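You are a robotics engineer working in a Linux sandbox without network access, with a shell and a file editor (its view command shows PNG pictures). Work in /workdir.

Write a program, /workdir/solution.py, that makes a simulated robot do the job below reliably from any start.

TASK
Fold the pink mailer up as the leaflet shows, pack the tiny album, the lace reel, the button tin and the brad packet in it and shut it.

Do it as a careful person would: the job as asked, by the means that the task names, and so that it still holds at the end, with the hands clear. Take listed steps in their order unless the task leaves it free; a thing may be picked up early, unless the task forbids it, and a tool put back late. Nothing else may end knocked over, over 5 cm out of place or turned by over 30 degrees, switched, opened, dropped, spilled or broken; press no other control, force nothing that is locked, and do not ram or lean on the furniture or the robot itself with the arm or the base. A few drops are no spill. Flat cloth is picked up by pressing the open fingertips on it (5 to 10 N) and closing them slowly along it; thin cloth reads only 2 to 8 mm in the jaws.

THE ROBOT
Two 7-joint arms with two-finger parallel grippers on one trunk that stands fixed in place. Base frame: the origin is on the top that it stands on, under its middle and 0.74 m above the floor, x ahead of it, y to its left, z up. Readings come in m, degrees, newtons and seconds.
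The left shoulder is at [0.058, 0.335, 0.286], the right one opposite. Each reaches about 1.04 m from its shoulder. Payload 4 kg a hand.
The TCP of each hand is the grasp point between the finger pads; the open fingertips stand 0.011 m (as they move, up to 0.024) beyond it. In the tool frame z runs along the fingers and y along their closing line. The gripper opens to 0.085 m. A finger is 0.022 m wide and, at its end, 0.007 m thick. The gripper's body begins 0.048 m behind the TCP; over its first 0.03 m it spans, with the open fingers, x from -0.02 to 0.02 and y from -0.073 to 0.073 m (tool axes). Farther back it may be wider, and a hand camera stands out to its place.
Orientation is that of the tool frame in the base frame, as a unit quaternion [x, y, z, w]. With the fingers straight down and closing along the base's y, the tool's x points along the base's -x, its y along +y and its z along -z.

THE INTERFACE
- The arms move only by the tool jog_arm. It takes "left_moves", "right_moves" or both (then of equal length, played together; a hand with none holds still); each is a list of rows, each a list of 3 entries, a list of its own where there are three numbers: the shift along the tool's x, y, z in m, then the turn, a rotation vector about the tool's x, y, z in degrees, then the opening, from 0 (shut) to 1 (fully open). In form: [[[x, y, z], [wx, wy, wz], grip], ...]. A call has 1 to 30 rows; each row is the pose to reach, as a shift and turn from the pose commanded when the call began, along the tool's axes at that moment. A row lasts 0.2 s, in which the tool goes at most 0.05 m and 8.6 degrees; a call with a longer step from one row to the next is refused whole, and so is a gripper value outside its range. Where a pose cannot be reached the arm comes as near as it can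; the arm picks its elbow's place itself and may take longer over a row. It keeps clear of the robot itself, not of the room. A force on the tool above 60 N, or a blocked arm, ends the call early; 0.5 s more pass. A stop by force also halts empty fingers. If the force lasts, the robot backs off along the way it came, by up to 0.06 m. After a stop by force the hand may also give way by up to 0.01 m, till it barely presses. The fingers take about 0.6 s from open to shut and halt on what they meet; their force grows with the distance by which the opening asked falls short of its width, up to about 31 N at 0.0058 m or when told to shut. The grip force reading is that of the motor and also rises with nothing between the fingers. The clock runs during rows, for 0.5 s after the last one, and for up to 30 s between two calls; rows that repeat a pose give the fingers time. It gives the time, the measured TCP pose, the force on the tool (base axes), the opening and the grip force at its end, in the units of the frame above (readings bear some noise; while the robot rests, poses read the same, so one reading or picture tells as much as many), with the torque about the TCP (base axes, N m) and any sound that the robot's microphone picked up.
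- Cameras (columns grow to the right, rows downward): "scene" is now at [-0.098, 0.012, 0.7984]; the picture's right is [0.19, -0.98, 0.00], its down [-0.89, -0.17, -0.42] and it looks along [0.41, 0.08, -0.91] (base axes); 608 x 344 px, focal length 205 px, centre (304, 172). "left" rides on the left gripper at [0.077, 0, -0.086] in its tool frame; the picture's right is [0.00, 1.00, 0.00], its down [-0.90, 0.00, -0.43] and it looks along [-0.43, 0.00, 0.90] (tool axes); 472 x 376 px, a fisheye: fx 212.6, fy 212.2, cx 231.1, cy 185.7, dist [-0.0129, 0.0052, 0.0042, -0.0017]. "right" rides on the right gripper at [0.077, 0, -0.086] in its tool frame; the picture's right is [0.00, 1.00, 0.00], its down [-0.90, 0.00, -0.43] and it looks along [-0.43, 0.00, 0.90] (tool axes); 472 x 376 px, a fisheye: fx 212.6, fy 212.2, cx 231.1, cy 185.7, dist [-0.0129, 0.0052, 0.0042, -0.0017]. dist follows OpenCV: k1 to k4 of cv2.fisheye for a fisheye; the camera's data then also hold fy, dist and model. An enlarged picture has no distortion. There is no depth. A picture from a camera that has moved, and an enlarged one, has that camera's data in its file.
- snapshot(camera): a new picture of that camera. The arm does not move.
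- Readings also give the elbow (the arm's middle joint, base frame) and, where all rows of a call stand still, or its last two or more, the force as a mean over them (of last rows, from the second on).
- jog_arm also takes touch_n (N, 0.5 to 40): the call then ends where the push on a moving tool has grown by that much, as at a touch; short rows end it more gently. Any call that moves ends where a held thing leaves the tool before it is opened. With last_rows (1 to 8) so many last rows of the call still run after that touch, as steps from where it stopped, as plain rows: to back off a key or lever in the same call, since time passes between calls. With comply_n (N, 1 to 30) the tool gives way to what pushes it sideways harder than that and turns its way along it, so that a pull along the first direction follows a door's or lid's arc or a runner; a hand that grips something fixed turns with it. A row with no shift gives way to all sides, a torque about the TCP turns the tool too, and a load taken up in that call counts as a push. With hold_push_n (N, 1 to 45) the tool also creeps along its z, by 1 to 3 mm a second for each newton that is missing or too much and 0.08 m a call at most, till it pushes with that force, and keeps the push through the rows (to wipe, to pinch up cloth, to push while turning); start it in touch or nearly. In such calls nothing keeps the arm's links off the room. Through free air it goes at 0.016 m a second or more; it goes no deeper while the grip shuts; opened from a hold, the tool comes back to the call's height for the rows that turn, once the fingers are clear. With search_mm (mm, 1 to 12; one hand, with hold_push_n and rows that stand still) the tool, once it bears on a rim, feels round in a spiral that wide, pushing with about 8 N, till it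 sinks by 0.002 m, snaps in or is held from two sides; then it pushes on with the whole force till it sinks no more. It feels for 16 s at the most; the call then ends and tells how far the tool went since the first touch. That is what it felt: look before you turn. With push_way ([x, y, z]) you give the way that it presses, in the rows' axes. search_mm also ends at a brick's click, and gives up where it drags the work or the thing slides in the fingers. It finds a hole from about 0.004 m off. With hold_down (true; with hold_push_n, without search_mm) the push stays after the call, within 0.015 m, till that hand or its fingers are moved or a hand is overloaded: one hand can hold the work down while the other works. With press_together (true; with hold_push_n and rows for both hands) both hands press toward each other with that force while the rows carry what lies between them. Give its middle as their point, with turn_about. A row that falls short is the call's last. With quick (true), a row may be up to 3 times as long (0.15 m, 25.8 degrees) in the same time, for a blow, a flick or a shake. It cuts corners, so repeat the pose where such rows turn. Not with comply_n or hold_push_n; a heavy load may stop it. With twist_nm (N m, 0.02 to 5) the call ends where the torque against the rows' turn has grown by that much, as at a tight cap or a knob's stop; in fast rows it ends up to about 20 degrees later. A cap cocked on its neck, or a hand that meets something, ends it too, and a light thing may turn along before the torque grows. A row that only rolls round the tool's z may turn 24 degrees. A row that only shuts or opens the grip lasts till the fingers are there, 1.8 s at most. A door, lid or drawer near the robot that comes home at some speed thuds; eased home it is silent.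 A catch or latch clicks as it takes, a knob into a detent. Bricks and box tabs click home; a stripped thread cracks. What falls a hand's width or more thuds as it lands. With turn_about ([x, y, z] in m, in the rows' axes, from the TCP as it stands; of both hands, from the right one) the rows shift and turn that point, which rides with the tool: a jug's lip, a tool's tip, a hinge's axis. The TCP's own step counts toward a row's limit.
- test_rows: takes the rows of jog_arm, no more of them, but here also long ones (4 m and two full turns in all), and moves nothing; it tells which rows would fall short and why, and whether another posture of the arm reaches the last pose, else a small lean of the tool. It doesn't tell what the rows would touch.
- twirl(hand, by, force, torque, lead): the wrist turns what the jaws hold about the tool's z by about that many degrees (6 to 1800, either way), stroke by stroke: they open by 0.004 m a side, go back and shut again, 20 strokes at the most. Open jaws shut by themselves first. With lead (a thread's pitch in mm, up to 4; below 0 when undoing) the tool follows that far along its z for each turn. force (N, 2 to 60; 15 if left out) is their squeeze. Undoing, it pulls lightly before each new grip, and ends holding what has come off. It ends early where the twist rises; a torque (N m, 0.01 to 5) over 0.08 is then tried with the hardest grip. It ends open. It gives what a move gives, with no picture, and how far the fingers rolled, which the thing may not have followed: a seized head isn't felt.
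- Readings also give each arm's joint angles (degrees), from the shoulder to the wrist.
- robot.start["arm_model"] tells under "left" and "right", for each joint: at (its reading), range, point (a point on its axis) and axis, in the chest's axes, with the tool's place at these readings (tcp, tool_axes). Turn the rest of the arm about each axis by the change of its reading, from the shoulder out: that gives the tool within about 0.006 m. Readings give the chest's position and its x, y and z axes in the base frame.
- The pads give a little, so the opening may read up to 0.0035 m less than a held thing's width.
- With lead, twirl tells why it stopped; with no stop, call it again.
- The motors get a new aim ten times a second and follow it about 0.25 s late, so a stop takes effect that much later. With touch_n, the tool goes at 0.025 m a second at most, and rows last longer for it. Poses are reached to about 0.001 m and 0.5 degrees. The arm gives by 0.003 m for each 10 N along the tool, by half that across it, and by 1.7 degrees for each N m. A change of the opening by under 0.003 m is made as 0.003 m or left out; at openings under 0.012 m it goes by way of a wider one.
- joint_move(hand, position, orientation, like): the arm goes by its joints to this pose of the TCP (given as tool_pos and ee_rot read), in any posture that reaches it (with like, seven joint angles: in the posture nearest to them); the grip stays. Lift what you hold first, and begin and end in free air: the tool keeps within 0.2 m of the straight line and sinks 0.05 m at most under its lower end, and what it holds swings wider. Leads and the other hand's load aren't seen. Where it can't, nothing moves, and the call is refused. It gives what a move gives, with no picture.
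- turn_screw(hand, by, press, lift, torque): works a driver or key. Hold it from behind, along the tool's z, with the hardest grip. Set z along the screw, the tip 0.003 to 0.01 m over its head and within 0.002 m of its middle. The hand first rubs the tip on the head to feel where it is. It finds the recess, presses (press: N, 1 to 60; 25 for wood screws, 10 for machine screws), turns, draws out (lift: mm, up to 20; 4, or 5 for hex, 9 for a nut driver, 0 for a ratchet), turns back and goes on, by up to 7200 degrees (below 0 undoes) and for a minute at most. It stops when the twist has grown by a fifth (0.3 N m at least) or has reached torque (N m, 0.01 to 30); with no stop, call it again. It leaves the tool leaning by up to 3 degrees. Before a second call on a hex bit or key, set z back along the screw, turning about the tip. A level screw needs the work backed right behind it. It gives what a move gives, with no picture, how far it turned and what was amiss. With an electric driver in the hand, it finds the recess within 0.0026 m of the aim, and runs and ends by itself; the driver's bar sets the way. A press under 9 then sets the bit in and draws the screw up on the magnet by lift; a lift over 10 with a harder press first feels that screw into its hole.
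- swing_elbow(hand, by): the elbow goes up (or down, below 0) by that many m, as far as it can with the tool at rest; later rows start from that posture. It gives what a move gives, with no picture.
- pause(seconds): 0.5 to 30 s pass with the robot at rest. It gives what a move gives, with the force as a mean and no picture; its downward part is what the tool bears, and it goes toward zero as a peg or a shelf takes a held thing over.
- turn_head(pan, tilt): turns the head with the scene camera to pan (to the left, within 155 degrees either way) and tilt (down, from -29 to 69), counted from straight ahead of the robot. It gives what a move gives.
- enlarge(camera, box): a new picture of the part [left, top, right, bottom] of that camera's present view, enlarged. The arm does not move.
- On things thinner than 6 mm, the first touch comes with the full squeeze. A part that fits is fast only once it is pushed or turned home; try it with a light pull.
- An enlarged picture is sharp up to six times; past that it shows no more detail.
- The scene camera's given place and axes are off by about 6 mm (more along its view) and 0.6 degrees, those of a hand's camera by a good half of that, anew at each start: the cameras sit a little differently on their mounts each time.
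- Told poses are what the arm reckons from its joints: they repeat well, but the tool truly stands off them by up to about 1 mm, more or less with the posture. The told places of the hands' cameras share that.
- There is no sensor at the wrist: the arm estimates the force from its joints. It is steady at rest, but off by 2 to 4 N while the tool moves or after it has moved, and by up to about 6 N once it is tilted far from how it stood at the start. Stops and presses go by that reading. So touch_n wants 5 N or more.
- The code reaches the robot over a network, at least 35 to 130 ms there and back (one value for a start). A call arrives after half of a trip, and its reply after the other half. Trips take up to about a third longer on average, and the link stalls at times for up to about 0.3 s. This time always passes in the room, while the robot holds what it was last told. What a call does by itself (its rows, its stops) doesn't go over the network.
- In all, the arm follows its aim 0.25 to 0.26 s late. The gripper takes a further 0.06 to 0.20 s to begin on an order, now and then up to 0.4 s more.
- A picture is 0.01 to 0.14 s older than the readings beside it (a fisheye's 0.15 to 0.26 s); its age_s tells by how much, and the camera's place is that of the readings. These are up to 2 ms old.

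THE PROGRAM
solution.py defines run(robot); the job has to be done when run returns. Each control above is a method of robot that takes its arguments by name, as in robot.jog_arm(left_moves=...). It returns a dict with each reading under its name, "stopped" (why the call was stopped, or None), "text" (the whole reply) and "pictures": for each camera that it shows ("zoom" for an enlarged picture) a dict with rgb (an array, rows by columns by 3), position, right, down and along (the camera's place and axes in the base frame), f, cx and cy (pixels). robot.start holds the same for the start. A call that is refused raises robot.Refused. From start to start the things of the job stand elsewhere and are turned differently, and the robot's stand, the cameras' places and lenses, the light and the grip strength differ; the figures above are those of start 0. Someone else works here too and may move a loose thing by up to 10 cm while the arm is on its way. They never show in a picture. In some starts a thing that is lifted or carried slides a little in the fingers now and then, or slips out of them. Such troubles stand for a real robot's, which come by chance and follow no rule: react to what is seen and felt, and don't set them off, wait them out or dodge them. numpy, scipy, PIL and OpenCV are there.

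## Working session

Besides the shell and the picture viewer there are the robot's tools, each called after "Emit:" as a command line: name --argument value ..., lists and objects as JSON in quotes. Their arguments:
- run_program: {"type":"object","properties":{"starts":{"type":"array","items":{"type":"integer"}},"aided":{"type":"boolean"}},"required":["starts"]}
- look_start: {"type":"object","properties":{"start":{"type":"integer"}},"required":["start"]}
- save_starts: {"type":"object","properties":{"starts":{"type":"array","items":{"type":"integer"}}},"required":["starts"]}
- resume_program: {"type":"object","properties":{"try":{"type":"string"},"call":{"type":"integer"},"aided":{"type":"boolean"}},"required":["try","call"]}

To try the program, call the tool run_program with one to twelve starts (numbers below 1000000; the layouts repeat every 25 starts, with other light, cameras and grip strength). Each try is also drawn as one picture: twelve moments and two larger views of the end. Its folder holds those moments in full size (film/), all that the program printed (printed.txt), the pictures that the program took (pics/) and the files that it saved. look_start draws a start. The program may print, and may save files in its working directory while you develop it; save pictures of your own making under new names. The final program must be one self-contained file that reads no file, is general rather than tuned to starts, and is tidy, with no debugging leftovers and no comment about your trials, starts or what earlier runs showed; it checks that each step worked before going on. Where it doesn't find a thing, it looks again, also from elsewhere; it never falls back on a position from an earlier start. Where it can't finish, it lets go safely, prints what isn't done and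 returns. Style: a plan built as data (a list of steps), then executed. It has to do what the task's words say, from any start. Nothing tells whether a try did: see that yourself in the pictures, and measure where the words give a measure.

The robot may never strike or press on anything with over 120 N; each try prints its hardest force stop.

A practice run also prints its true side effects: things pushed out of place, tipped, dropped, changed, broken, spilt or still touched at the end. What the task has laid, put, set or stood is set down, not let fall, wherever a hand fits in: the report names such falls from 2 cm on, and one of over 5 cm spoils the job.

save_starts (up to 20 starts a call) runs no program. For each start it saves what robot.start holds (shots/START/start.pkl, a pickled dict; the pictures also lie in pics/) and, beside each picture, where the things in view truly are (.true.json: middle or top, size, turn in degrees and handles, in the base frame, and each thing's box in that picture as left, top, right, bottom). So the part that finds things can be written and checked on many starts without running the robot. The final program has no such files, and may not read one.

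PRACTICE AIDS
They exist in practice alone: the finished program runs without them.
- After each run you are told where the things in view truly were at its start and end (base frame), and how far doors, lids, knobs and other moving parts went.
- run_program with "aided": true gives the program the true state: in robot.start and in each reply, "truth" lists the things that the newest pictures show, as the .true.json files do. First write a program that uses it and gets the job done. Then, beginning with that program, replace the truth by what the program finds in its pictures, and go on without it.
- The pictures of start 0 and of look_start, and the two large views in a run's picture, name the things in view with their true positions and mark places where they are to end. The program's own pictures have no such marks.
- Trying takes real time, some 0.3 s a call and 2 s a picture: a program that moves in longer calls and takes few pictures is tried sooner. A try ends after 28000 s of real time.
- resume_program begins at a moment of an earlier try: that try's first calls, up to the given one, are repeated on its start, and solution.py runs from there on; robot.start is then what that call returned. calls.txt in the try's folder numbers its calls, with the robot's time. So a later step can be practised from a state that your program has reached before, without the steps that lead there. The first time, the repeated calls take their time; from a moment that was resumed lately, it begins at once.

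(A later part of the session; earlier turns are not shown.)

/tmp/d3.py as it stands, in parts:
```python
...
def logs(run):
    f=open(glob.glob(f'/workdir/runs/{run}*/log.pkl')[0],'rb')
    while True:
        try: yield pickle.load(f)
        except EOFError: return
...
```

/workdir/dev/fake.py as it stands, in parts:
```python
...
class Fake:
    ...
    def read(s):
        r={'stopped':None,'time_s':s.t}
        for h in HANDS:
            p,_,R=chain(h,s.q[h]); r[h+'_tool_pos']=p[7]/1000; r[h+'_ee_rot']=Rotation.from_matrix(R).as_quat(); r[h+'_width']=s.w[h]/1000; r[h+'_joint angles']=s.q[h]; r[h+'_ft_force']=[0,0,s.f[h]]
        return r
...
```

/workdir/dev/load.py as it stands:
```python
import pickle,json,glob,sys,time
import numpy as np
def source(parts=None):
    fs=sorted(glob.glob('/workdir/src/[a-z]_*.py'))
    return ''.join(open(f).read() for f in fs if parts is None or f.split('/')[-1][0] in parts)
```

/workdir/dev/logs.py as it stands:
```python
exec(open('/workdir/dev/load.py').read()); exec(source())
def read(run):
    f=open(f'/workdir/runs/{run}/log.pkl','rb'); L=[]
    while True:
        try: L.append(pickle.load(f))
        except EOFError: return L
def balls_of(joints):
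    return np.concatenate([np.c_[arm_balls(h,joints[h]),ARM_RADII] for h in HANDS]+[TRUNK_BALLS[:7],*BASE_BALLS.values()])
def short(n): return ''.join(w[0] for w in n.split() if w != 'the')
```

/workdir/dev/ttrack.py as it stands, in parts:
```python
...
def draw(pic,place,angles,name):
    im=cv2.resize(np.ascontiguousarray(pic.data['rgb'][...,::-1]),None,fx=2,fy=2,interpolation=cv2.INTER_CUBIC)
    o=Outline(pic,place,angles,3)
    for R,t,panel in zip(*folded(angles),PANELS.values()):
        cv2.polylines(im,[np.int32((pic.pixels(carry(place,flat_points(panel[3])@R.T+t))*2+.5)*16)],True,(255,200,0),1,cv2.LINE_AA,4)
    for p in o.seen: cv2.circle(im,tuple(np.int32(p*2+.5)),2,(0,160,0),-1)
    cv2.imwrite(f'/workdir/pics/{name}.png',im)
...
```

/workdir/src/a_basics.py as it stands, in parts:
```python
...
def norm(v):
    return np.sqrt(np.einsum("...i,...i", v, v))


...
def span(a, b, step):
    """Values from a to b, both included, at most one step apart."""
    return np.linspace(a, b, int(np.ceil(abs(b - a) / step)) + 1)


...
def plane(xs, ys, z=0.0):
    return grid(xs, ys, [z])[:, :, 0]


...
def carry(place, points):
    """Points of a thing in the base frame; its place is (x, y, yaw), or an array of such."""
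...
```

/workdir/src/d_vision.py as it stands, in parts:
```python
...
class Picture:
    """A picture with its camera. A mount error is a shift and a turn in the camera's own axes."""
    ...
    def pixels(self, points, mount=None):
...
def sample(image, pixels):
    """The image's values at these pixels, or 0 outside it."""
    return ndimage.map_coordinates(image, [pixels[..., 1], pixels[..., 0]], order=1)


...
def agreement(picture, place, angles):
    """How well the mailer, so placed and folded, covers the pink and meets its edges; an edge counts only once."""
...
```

```bash
cd /workdir && cat dev/aid.py; cat dev/ttrack.py; grep -n "" runs/088_start107/printed.txt | cut -c1-220 | head -40
```

```text
# ================= development harness
import pickle, os, time as _time
_T = {}; _FRESH = []; _N = [0]; _LOG = []
_call = Hands.call
def _c(self, name, **a):
    _N[0] += 1
    try: r = _call(self, name, **a)
    except self.robot.Refused as x:
        _N[0] -= 1; print('   REFUSED', name, str(x)[:200]); raise
    if r.get('truth') and r.get('pictures') and name in ('snapshot', 'enlarge'):
        _FRESH[:] = []
        for t in r['truth']:
            n = t['name'].replace('pink mailer ', '').replace('lid wing', 'wing').replace('tuck flap', 'tuck'); _T[n] = t; _FRESH.append(n)
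    if r.get('heard'): print('   heard', _N[0], str(r['heard'])[:50])
    if VERB and name == 'jog_arm':
        for h in HANDS:
            if h + '_moves' in a and (len(a[h + '_moves']) <= 2 or 'hold_push_n' in a) and norm(np.array(r[h + '_ft_force'])) > 12: print('        F', _N[0], np.round(r[h + '_ft_force']).tolist(), 'z %.1f' % self.measured(h).tip[2], 'w %.1f' % self.width(h), (r['stopped'] or '')[:60])
    if r.get('stopped') and 'left the tool' not in r['stopped']: print('   stopped', _N[0], name, r['stopped'][:160])
    for k in r:
        if 'out of reach' in k: print('   reach', _N[0], k[:120], str(r[k])[:160])
    return r
Hands.call = _c
def true_place():
    V = {'front wall': (0, -66.5), 'back wall': (0, 66.4), 'right outer wall': (108.4, 0), 'left outer wall': (-108.4, 0)}
    A = [(0, 0)]; B = [_T['pink mailer']['centre'][:2]]
    for n in _FRESH:
        if n in V: A.append(V[n]); B.append(_T[n]['pivot'][:2])
    A = np.array(A); B = np.array(B) * 1000; a = A - A.mean(0); c = B - B.mean(0)
    th = np.degrees(np.arctan2((a[:, 0] * c[:, 1] - a[:, 1] * c[:, 0]).sum(), (a * c).sum())) if len(A) > 3 else _T['pink mailer']['yaw']
    return vec(*(B.mean(0) - turn(UP, th)[:2, :2] @ A.mean(0)), th)
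def true_goods(mailer):
    out = {}
    for k in GOODS:
        if k in _T:
            t = _T[k]; p = vec(1000 * t['centre'][0], 1000 * t['centre'][1], t['yaw'] + (90 if k == 'tiny album' else 0))
            z = 1000 * t['centre'][2] - GOODS[k].height / 2
            inside = mailer is not None and (abs(uncarry(mailer, p * vec(1, 1, 0))[:2]) < (95, 60)).all()
            out[k] = Spot(p, CARD if inside else (4 if z > 2 else 0), bool(inside))
    return out
def short(n): return ''.join(w[0] for w in n.split() if w != 'the')
_SHOTS = []
_picture = Eyes.picture
def _p(self, data, camera):
    p = _picture(self, data, camera)
    _SHOTS.append(dict(data=dict(data), camera=camera, mount=self.mounts[camera].copy(), joints={h: self.hands.joints(h) for h in HANDS},
                       truth={k: _T[k] for k in _FRESH}, place=true_place() if 'pink mailer' in _FRESH else None, n=_N[0]))
    return p
Eyes.picture = _p
def dump(kind, **k):
    with open('log.pkl', 'ab') as f: pickle.dump(dict(kind=kind, shots=list(_SHOTS), all_truth=dict(_T), **k), f)
    _SHOTS.clear()
_track, _goods, _cal = Eyes.track, Eyes.check_good, Eyes.calibrate
def track(self, place, angles, step=None):
    _SHOTS.clear()
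    if MODE == 'truth':
        self.zoom(carry(place, outline_cloud(angles)), 40)
        seen = true_place(), {n: _T[n]['now'] if n in _FRESH and 'now' in _T[n] else (step.leaves.get(n, angles[n]) if step and ('roll' not in step.name or 'click' in self.hands.heard) else (dict(zip(step.leaves, (52, 37, 70))).get(n, angles[n]) if step else angles[n])) for n in angles}
    else: seen = _track(self, place, angles, step)
    if len(_SHOTS) > 1: print('   track', _N[0], 'took', len(_SHOTS), 'pictures')
    dump('track', place=place, angles=angles, step=step and step.name, seen=seen, heard=self.hands.heard, overview=self.overview.data)
    if MODE != 'truth' and 'pink mailer' in _T:
        if seen is None: print('   track: none', _N[0])
        else:
            e = seen[0] - true_place(); e[2] = wrap(e[2])
            off = ' '.join(f"{short(n)} {seen[1][n]:.0f}/{_T[n]['now']:.0f}" for n in _FRESH if n in angles and 'now' in _T[n] and abs(seen[1][n] - _T[n]['now']) > (7 if step and n in step.least else 20) and step)
            if norm(e * vec(1, 1, 2)) > 4 or off: print('   track', _N[0], 'error', e.round(1), off)
    return seen
def check_good(self, k, spot, table, mailer, camera='scene'):
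    seen = _goods(self, k, spot, table, mailer, camera); t = true_goods(None).get(k)
    if seen is None: print('   good', _N[0], k, camera, 'not seen')
    elif t and k in _FRESH:
        e = seen.place - t.place; e[2] = 0 if GOODS[k].round else (e[2] + 90) % 180 - 90
        if norm(e * vec(1, 1, .5)) > (3 if camera != 'scene' else 6): print('   good', _N[0], k, camera, 'error', e.round(1))
    dump('good', name=k, spot=vars(spot), mailer=mailer, camera=camera, seen=seen and vars(seen), white=table.white, woody=table.woody)
    return seen
def calibrate(self, place, view_from):
    _SHOTS.clear(); p = _cal(self, place, view_from); dump('cal', seen=p)
    if 'pink mailer' in _T: e = p - true_place(); e[2] = wrap(e[2]); print('calibrated: error', e.round(1), 'mount', self.mounts['scene'].round(1))
    return p
Eyes.track, Eyes.check_good, Eyes.calibrate = track, check_good, calibrate
_count = [0]
class _Stop(Exception): pass
_settle, _fold, _drag, _pack = Job.settle, Job.fold, Job.drag, Job.pack
def settle(self, step):
    hold = self.holding and (self.holding[0], vars(self.holding[1]))
    tab = dict(vars(self.planner.table))
    with open(f'state_{_N[0]}.pkl', 'wb') as f:
        pickle.dump(dict(place=self.place, angles=self.angles, goods={k: vars(v) for k, v in self.goods.items()}, table=tab, hold=hold, mounts=self.eyes.mounts,
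                         first=self.first, passed=self.passed, aim={h: vars(p) for h, p in self.hands.aim.items()}, T=dict(_T), n=_N[0]), f)
    if STOP and STOP in step.name: raise _Stop()
    self._n0 = _N[0]; self._step = step.name; _count[0] += 1
    if STOP and STOP.isdigit() and _count[0] > int(STOP): raise _Stop()
    return _settle(self, step)
def state(self):
    return ' '.join(f"{short(n)}={_T[n]['now']:.0f}" for n in self.angles if n in _FRESH and abs(_T[n].get('now', 0)) > 2.5 and abs(_T[n]['now'] - 90) > 1.5)
def fold(self, step, choice, attempt):
    p0 = self.place
    try: return _fold(self, step, choice, attempt)
    finally: print(f"#{self._n0} t={self.hands.now['time_s']:.0f} {short(step.name)} {choice.hand[0].upper()}{choice.room:.0f} w{[w is choice.way for w in step.ways].index(True)} -> {self.angles[list(step.least)[0]]:.0f} moved {(self.place - p0).round().astype(int).tolist()} {state(self)}")
def drag(self, pinch, path):
    try: return _drag(self, pinch, path)
    finally: print(f"#{self._n0} t={self.hands.now['time_s']:.0f} DRAG {pinch} n{len(path)} to {path[-1].round().astype(int).tolist()} miss {(self.place - path[-1]).round().astype(int).tolist()} {state(self)}")
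def pack(self, step):
    try: return _pack(self, step)
    finally:
        t = true_goods(self.place).get(step.good)
        print(f"#{self._n0} t={self.hands.now['time_s']:.0f} {step.name} {self.goods[step.good].packed if step.good in self.goods else None}", t and (uncarry(self.place, t.place * vec(1, 1, 0))[:2] - GOODS[step.good].slot).round(1), t and round((t.place[2] - self.place[2] + 90) % 180 - 90))
Job.settle, Job.fold, Job.drag, Job.pack = settle, fold, drag, pack
_play = Job.play
def play(self, hand, moves):
    if not (VERB and any(v in self._step for v in VERB.split(',')) and len(moves) > 1): return _play(self, hand, moves)
    h = self.hands
    for i, m in enumerate(moves):
        k = CHUNK
        for j in range(0, len(m.poses), k):
            part = m.poses[j:j + k]
            try: _play(self, hand, [Move(part, m.step, m.dwell if j + k >= len(m.poses) else 0, m.press)])
            finally:
                F = turn(UP, self.place[2]).T @ h.now[hand + '_ft_force']; err = uncarry(self.place, h.measured(hand).tip) - part[-1].tip
                self.eyes.zoom(carry(self.place, part[-1].tip[None] * vec(.8, .8, .5)), 75); d = true_place() - self.place
                print(f'      {_N[0]} m{i}.{j} F', F.round().astype(int).tolist(), 'err', err.round().astype(int).tolist(), 'w %.0f' % h.width(hand), 'box', (turn(UP, self.place[2]).T @ d).round().astype(int).tolist(), ' '.join(f"{short(n)}={_T[n]['now']:.0f}" for n in self.angles if n in _FRESH and abs(_T[n].get('now', 0)) > 2.5))
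Job.play = play
if RESUME:
    def survey(self):
        s = pickle.load(open(RESUME, 'rb')); _N[0] = CALL or s['n']; _T.update(s['T'])
        self.place, self.angles, self.goods = s['place'], s['angles'], {k: Spot(**v) for k, v in s['goods'].items()}
        self.eyes.mounts = s['mounts']; self.hands.aim = {h: Pose(**p) for h, p in s['aim'].items()}
        self.angles.update(SET)
        table = Table.__new__(Table); vars(table).update(s['table'])
        self.holding = s['hold'] and (s['hold'][0], Pose(**s['hold'][1]))
        self.passed = s.get('passed', set()); self.first = s['first']; self.plan = make_plan(self.first)
        if self.holding:
            for st in self.plan:
                for w in st.ways:
                    for p in w.holders:
                        if np.allclose(p.p, self.holding[1].p) and np.allclose(p.R, self.holding[1].R): self.holding = (self.holding[0], p)
        self.planner = Planner(table, self.eyes.snap('scene').eye); self.costs = self.planner.look_ahead(self.plan, self.options)
    Job.survey = survey
_run = run
def run(robot):
    try: _run(robot)
    except _Stop: print('stopped for the test')
# replays the tracker on logged pictures, feeding it its own earlier results
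import sys,time
exec(open('/workdir/dev/logs.py').read())
import os; ALL=os.environ.get('ALL')
def draw(pic,place,angles,name):
    im=cv2.resize(np.ascontiguousarray(pic.data['rgb'][...,::-1]),None,fx=2,fy=2,interpolation=cv2.INTER_CUBIC)
    o=Outline(pic,place,angles,3)
    for R,t,panel in zip(*folded(angles),PANELS.values()):
        cv2.polylines(im,[np.int32((pic.pixels(carry(place,flat_points(panel[3])@R.T+t))*2+.5)*16)],True,(255,200,0),1,cv2.LINE_AA,4)
    for p in o.seen: cv2.circle(im,tuple(np.int32(p*2+.5)),2,(0,160,0),-1)
    cv2.imwrite(f'/workdir/pics/{name}.png',im)
def replay(run,only=None,show=()):
    plan={s.name:s for s in make_plan(-1)}; angles=dict(FLAT); place=None; worst=[]; t0=time.time()
    for i,e in enumerate(read(run)):
        if e['kind']!='track': continue
        s=e['shots'][-1]; T=s['truth']; step=plan.get(e['step'])
        pic=Picture(s['data'],s['mount'],balls_of(s['joints']))
        if only is not None:
            if i not in only: continue
            angles=dict(e['angles'])
        eyes=Eyes(None); n=[0]
        def zoom(*a): n[0]+=1; return pic
        eyes.snap=lambda c: pic; eyes.zoom=zoom
        seen=eyes.track(e['place']+np.random.RandomState(i).randn(3)*(2,2,.7),angles,step)
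        if n[0]>1: print(run,i,'searches',n[0],'FAILED' if seen is None else '')
        if seen is None: angles=dict(e['seen'][1]) if e['seen'] else angles; continue
        place,angles=seen
        sh=Outline(pic,place,angles,3).share()
        err=place-s['place'] if s['place'] is not None else vec(0,0,0); err[2]=wrap(err[2]); worst.append(err)
        off=' '.join(f"{short(n)} {angles[n]:.0f}/{T[n]['now']:.0f}" for n in PANELS if n in T and 'now' in T[n] and (abs(angles[n]-T[n]['now'])>(7.5 if 'top' not in n and 'inner' not in n else 13) or ALL and step and n in step.least))
        if (step and ALL) or off or norm(err*(1,1,2))>3.2 or sh<.85 or only: print(run,i,short(e['step'] or '-'),'share %.2f'%sh,err.round(1),off)
        if i in show: draw(pic,place,angles,f't{i}')
    w=np.array(worst); print(run,'mean',w.mean(0).round(2),'sd',w.std(0).round(2),'secs/look %.2f'%((time.time()-t0)/len(w)))
if __name__=='__main__':
    only=[int(x) for x in sys.argv[2].split(',')] if len(sys.argv)>2 else None
    for run in sys.argv[1].split(','): replay(run,only,only or ())
1:calibrated: error [-0.2  0.4 -0.2] mount [-6.8 -9.8 -1.  -0.4  0.2  0.9]
2:#34 t=93 hfwu R9 w2 -> 51 moved [-1, -3, 0] fw=54
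3:   track 55 error [-0.3  0.4 -0.2] lfe 124/-42
4:#48 t=110 ffw R58 w3 -> 93 moved [-1, -1, 0] fw=93 lfe=-42 rfe=-42
5:#55 t=136 DRAG ('right', 1, 22) n2 to [330, -441, -90] miss [-2, 0, 360] lfe=-42 rfe=-42
6:   track 76 error [0.  1.  0.1] lfe 124/-42
7:#55 t=166 lbw L47 w0 -> 43 moved [2, 1, 0] bw=40 lfe=-42 rfe=-42
8:#76 t=214 fbw L67 w0 -> 89 moved [-3, -2, 1] lbe=-12 rfe=-42 rbe=-12
9:#90 t=252 flbei L48 w0 -> 84 moved [-1, 1, 0] bw=82 lbe=84 rfe=-42 rbe=-12
10:   track 119 error [-0.3 -0.   0.2] lfe 124/-42
11:#106 t=290 frbei R50 w0 -> 84 moved [3, -5, 0] bw=82 lfe=-42 lbe=84 rbe=84
12:   track 126 error [-1.  -0.2 -0.2] lfe 124/-42
13:#119 t=310 frfei R18 w0 -> 87 moved [-1, -1, 0] bw=82 lfe=-42 lbe=84
14:#126 t=345 hliwu L59 w0 -> 19 moved [0, 0, 0] bw=82 liw=22 rfe=87 rbe=84
15:#141 t=360 DRAG ('right', 1, 22) n2 to [370, -401, -100] miss [-1, 0, 360] bw=81 lfe=-42 rfe=87 rbe=84
16:   heard 166 click, click
17:#141 t=407 rlsi L39 w0 -> 90 moved [1, -1, 0] fw=85 bw=88 liw=86 rfe=87 rbe=84
18:   track 189 error [-0.9  0.7 -0. ] lfe 108/-63
19:#172 t=445 hriwu R94 w0 -> 22 moved [3, -5, 0] fw=85 bw=88 lfe=-63 lwt=93 liw=86
20:#189 t=470 DRAG ('right', 1, 0) n3 to [371, -41, -40] miss [0, 0, 0] bw=88 lfe=-69 lwt=93 liw=86 rfe=86 rbe=84
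21:   heard 218 click, click
22:   track 223 error [ 0.3  2.  -0.4] lfe 108/-69
23:#189 t=535 rrsi R22 w0 -> 86 moved [3, 0, 1] lfe=-69 lwt=93 liw=86 riw=86
24:#223 t=572 pack the tiny album True [ 0.8 -0.7] -1
25:#245 t=604 pack the lace reel True [ 0.2 -2. ] 84
26:#266 t=630 pack the button tin True [ 0.3 -0.6] 77
27:#287 t=666 pack the brad packet True [ 1.4 -1.3] 0
28:#309 t=680 DRAG ('left', 1, 0) n2 to [370, -241, -80] miss [-1, 0, -1] lwt=93 rwt=93 riw=87
29:#309 t=716 bt L28 w0 -> 66 moved [2, 1, 0] lw=-7 rwt=93 riw=86
30:#331 t=737 flwi L28 w0 -> 93 moved [0, 0, 0] lwt=93 liw=87 lw=93 rwt=93 riw=86
31:   track 352 error [0.4 0.3 0.2] lfe 108/-71
32:#338 t=768 frwi R38 w0 -> 95 moved [-2, -3, -1] lfe=-71 lwt=93 liw=87 lw=93 rwt=92 rw=95
33:#352 t=796 DRAG ('left', 1, 0) n2 to [370, -221, -120] miss [1, 1, 359] t=63 lwt=93 rwt=92 riw=87 rw=95
34:   track 382 error [ 1.5  2.9 -0.1] lfe 108/-71
35:#352 t=835 sl R33 w1 -> 92 moved [0, -3, 0] lfe=-71 lwt=92 liw=87 lw=93
36:The mailer is folded, packed and shut.
```

```bash
cd /workdir && python3 - <<'E'
exec(open('/workdir/dev/ttrack.py').read().split("if __name__")[0])
L=read('088_start107')
for i,e in enumerate(L[:8]): print(i,e['kind'],e.get('step'),e['shots'][-1]['n'])
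for i,e in enumerate(L):
    if e['kind']=='track' and e['step']=='fold the front wall':
        s=e['shots'][-1]; pic=Picture(s['data'],s['mount'],balls_of(s['joints']))
        draw(pic,*e['seen'],'a'); draw(pic,e['seen'][0],{**e['seen'][1],'left front ear':-42},'b')
        a,b=cv2.imread('pics/a.png'),cv2.imread('pics/b.png')
        m=cv2.resize(pic.clear,None,fx=2,fy=2)[...,None]
        cv2.imwrite('pics/s.png',cv2.resize(np.vstack([a,b*(0.6+0.4*m)]),None,fx=.75,fy=.75))
        for ang in range(-72,125,14): print(ang,round(agreement(pic,e['seen'][0],{**e['seen'][1],'left front ear':ang}),1),end='; ')
E
```

```text
0 cal None 25
1 good None 28
2 good None 30
3 good None 32
4 good None 34
5 track None 38
6 track None 41
7 track hook the front wall up 48
-72 1206.2; -58 1211.7; -44 1216.6; -30 1210.9; -16 1201.1; -2 1195.4; 12 1198.0; 26 1206.4; 40 1209.5; 54 1211.8; 68 1213.5; 82 1214.2; 96 1216.9; 110 1219.1; 124 1223.7; [ WARN:0@1.593] global loadsave.cpp:1063 imwrite_ Unsupported depth image for selected encoder is fallbacked to CV_8U.
```

View /workdir/pics/s.png

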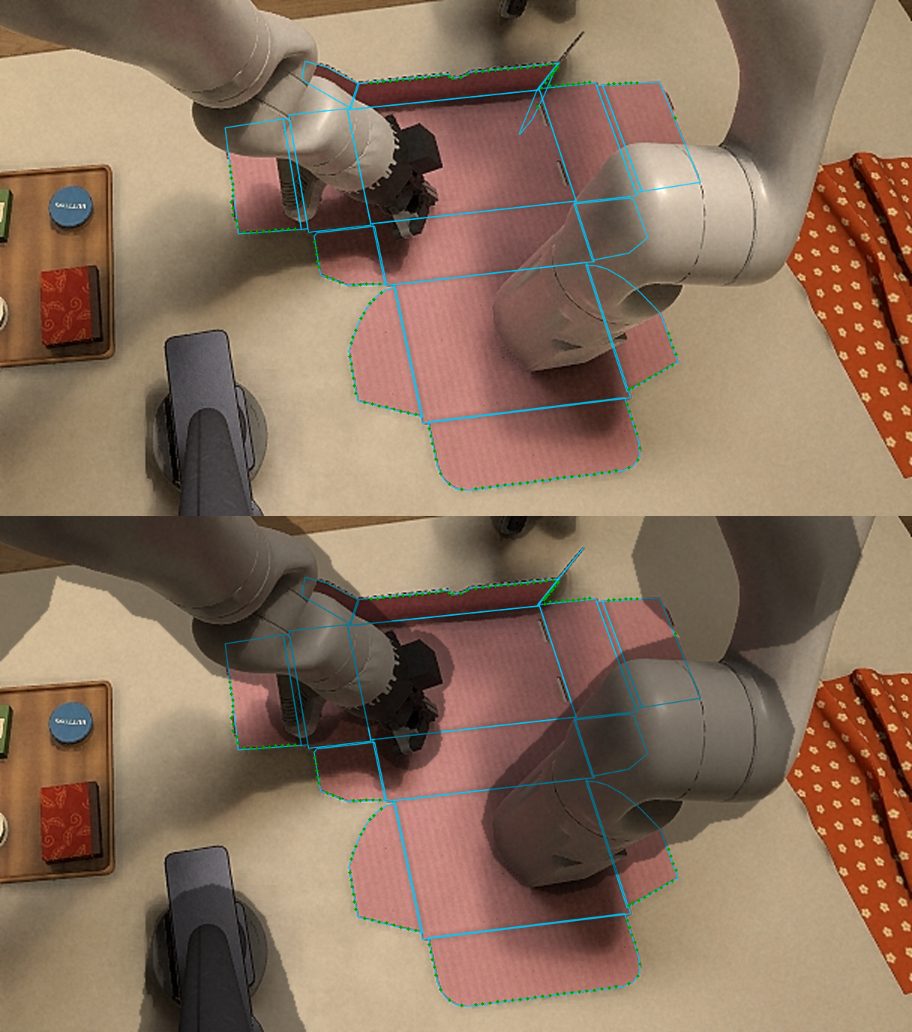

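```bash
cd /workdir && cat dev/tgoods2.py; python3 - <<'E'
exec(open('/workdir/dev/logs.py').read())
ims=[]
for run in ('088_start100','088_start107','088_start111','088_start113','088_start121'):
  for i,e in enumerate(read(run)):
    if e['kind']=='good' and e['name']=='tiny album' and e['seen'] and not e['spot']['packed']:
        s=e['shots'][-1]; pic=Picture(s['data'],s['mount'],balls_of(s['joints'])); t=e['all_truth']['tiny album']
        p=vec(1000*t['centre'][0],1000*t['centre'][1],t['yaw']+90)
        px=pic.pixels(carry(p,plane(span(-50,50,.5),span(-45,45,.5),24)))
        im=np.stack([sample(pic.data['rgb'][...,k].astype('f4'),px) for k in (2,1,0)],-1).astype('u1').copy()
        cv2.rectangle(im,(90-54,100-70),(90+54,100+70),(255,255,0),1)
        cv2.putText(im,f"{run[-3:]} {e['camera']} {norm((e['seen']['place']-p)[:2]):.1f}",(2,12),0,.45,(0,255,255),1); ims.append(im)
while len(ims)%8: ims.append(0*ims[0])
cv2.imwrite('pics/s.png',np.vstack([np.hstack(ims[i:i+8]) for i in range(0,len(ims),8)]))
E
```

```text
import sys,time
exec(open('/workdir/dev/logs.py').read())
for run in sys.argv[1].split(','):
    L=read(run); table=None; angles=FLAT; out=[]
    for e in L:
        if e['kind']=='cal': place=e['seen']
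        if e['kind']=='track' and e['seen']: place,angles=e['seen']
        if e['kind']!='goods': continue
        s=e['shots'][-1]; p=Picture(s['data'],s['mount'],balls_of(s['joints']))
        if table is None: table=Table(Picture(e['overview'],s['mount'],balls_of(s['joints'])),place)
        eyes=Eyes(None); eyes.zoom=lambda *a: p; line=[]
        for k,t in e['seen'].items():
            px=p.pixels(t['place']*(1,1,0)+UP*20)
            if not (40<px[0]<570 and 40<px[1]<300): continue
            t0=time.time(); sp=eyes.check_good(k,Spot(t['place']+np.random.randn(3)*(6,6,40),4),table,(place,angles))
            if sp is None: line.append(f'{short(k)} NONE p{t["packed"]:d}'); continue
            d=sp.place-t['place']; d[2]=0 if GOODS[k].round else (d[2]+90)%180-90
            line.append(f'{short(k)} {d.round(1).tolist()} f{sp.floor:.0f}')
        print(run[4:],s['n'],' '.join(line))
print(time.time()-t0)
```

View /workdir/pics/s.png

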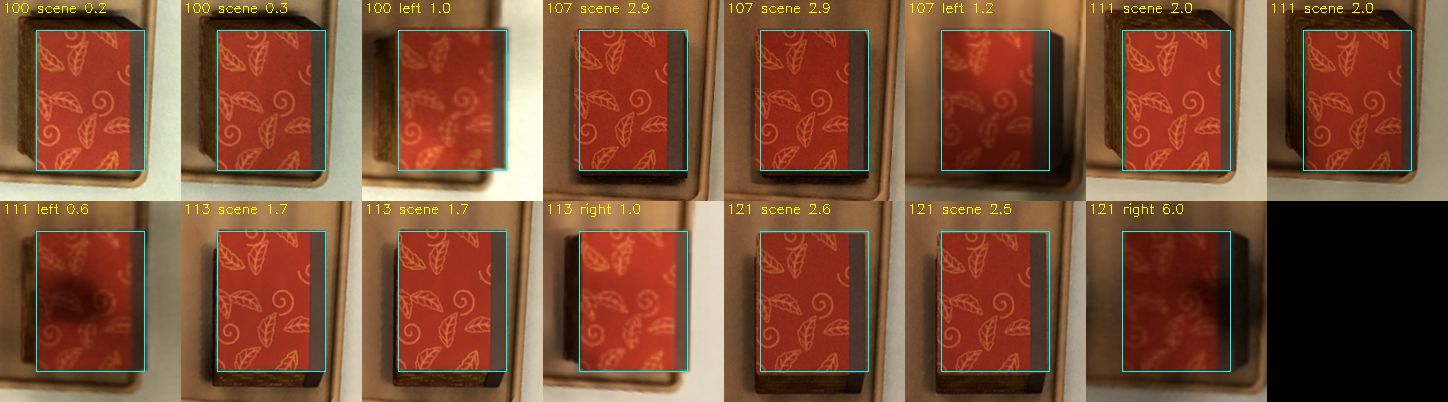

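```bash
cd /workdir && python3 - <<'E'
from PIL import Image
W=Image.new('RGB',(1216+472,688*2+64))
for k,st in enumerate((223,218)):
    W.paste(Image.open(f'shots/{st}/pics/000_scene.png').resize((1216,688),Image.BICUBIC),(0,k*720))
    W.paste(Image.open(f'shots/{st}/pics/000_left.png').resize((450,358)),(1216,k*720)); W.paste(Image.open(f'shots/{st}/pics/000_right.png').resize((450,358)),(1216,k*720+360))
W.save('pics/s.png')
E
cat dev/fake.py dev/dryall.sh
```

```text
# dry run on the arm model: python3 dev/fake.py starts...
exec(open('/workdir/dev/load.py').read()); exec(source())
class Fake:
    class Refused(Exception): pass
    def __init__(s,st):
        s.q={h:np.array(st[h+'_joint angles']) for h in HANDS}; s.w={h:85. for h in HANDS}; s.t=0; s.f={h:0 for h in HANDS}; s.start=s.read(); s.want=3; s.n=0
    def read(s):
        r={'stopped':None,'time_s':s.t}
        for h in HANDS:
            p,_,R=chain(h,s.q[h]); r[h+'_tool_pos']=p[7]/1000; r[h+'_ee_rot']=Rotation.from_matrix(R).as_quat(); r[h+'_width']=s.w[h]/1000; r[h+'_joint angles']=s.q[h]; r[h+'_ft_force']=[0,0,s.f[h]]
        return r
    def check(s,h,track,tag):
        o=OTHER[h]; a=self_room(h,track).min(); b=gaps(arm_balls(h,track),ARM_RADII,arm_balls(o,s.q[o]),ARM_RADII).min()
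        c=99
        if tag=='fly' and JOB.place is not None: c=(cKDTree(JOB.scenery()).query(arm_balls(h,track))[0]-ARM_RADII).min()
        if min(a,b+15,c-3)<0: print('   !!',tag,h,'self %.0f other %.0f box %.0f'%(a,b,c),track[-1].round())
    def jog_arm(s,left_moves=None,right_moves=None,**k):
        h,m=('left',left_moves) if left_moves else ('right',right_moves)
        p,_,R=chain(h,s.q[h]); rows=[Pose(p[7]+R@np.array(a)*1000,R@Rotation.from_rotvec(np.radians(b)).as_matrix(),g) for a,b,g in m]
        tr=follow(h,s.q[h][None],rows+rows[-1:])[0]; s.check(h,tr,'jog'); s.q[h]=tr[-1]; s.w[h]=max(m[-1][2]*85,s.want); s.t+=.2*len(m)+.6; s.f[h]=k.get('hold_push_n',0)
        return s.read()
    def joint_move(s,hand,position,orientation,like):
        q=follow(hand,np.array([like]),[Pose(np.array(position)*1000,Rotation.from_quat(orientation).as_matrix(),0)]*2)[0,-1]
        s.check(hand,s.q[hand]+(q-s.q[hand])*np.linspace(0,1,30)[:,None],'fly'); s.t+=1+abs(q-s.q[hand]).max()/50; s.q[hand]=q; s.n+=1; return s.read()
    def pause(s,seconds): s.t+=seconds; return s.read()
    def turn_head(s,**k): return s.read()
def dry(n):
    global JOB
    st=pickle.load(open(f'/workdir/shots/{n}/start.pkl','rb')); T={}
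    for c in ('left','right','scene'): T.update({t['name']:t for t in json.load(open(f'/workdir/shots/{n}/pics/000_{c}.true.json'))['things']})
    pl=lambda t: vec(t['centre'][0]*1000,t['centre'][1]*1000,t['yaw'])
    rob=Fake(st); JOB=job=Job(rob); e=job.eyes; P0=pl(T['pink mailer'])
    pic=e.picture(st['pictures']['scene'],'scene'); g=search_mailer(pic,FLAT,P0)
    pic.mount=fit_mounts([(g,{'scene':pic})],['scene'])[0]['scene']
    from scipy.optimize import least_squares
    pts=outline_cloud(FLAT); g=fit_mounts([(g,{'scene':pic})],['scene'])[1]; want=pic.pixels(carry(g,pts))
    pic.mount=least_squares(lambda m:(pic.pixels(carry(P0,pts),m)-want).ravel(),pic.mount).x; e.overview=pic
    e.snap=lambda c:pic; e.find_blank=lambda:P0; e.zoom=lambda *a:pic
    globals()['search_mailer_']=search_mailer
    def cal(place,view_from):
        globals()['search_mailer']=lambda *a:P0; globals()['fit_mounts_']=fit_mounts; globals()['fit_mounts']=lambda *a:(e.mounts,P0)
        r=Eyes.calibrate(e,place,view_from); globals()['search_mailer']=search_mailer_; globals()['fit_mounts']=fit_mounts_; return r
    e.calibrate=cal
    e.track=lambda place,angles,step=None,anywhere=False:(place,{**angles,**(step.leaves if step else {})})
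    e.find_good=lambda k,known,table,mailer: known.get(k) or Spot(pl(T[k])+UP*(90 if k=='tiny album' else 0),4)
    e.check_good=lambda k,spot,*a: spot
    log=[]
    def wrapf(name,f):
        o=getattr(job,name)
        def g(*a,**k): f(*a); return o(*a,**k)
        setattr(job,name,g)
    def d(pinch,path): rob.want=3; log.append(f'\n  DRAG {pinch[0][0]}{pinch[1]}/{pinch[2]} n{len(path)} room {min(job.planner.lying_room(job.planner.between(a,b,8),job.angles).min() for a,b in zip(path,path[1:])):.0f} -> {path[-1].round().astype(int).tolist()}')
    wrapf('drag',d); wrapf('fold',lambda s,c,a: log.append(f"{''.join(w[0] for w in s.name.split() if w!='the')}:{c.hand[0].upper()}{c.room:.0f}"))
    def pk(s): rob.want=GOODS[s.good].width; a,b=job.choose_grips(s); log.append(f'{s.good.split()[1]}:{a.hand[0].upper()}{a.room:.0f}/{b.room:.0f}')
    wrapf('pack',pk)
    t0=time.time(); t1=t0
    try: job.survey(); t1=time.time(); job.work(); job.finish()
    except (GiveUp,Hitch) as x: log.append('FAIL '+str(x))
    print(n,P0.round().astype(int).tolist(),'edge',round(job.planner.table.offset) if job.planner else None,f'cpu {t1-t0:.0f}+{time.time()-t1:.0f} sim {rob.t:.0f} flights {rob.n}',' '.join(log),flush=True)
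for n in sys.argv[1:]: dry(int(n))
export OMP_NUM_THREADS=1 OPENBLAS_NUM_THREADS=1
python3 dev/fake.py 0 1 2 3 4 5 6 7 8 9 10 11 > /tmp/f1.txt 2>&1 &
python3 dev/fake.py 12 13 14 15 16 17 18 19 20 21 22 24 > /tmp/f2.txt 2>&1; wait
cat /tmp/f1.txt /tmp/f2.txt | python3 -c "
import sys,re
t=sys.stdin.read().replace('\n  DRAG',' |')
bad=[]
for l in t.split('\n'):
    if '!!' in l: m=re.findall(r'(?:self|other|box) (-?\d+)',l); bad.append(l.split()[1][0]+l.split()[2][0]+'/'.join(m)); continue
    l=re.sub(r' \w+:[LR](2\d|[3-9]\d|1\d\d)(/(2\d|[3-9]\d|1\d\d))?(?= |$)','.',l).replace(', ',',').replace(' -> ','>').replace(' room ',' r')
    print(l,'!!' if bad else '',' '.join(bad[:4])); bad=[]
"
```

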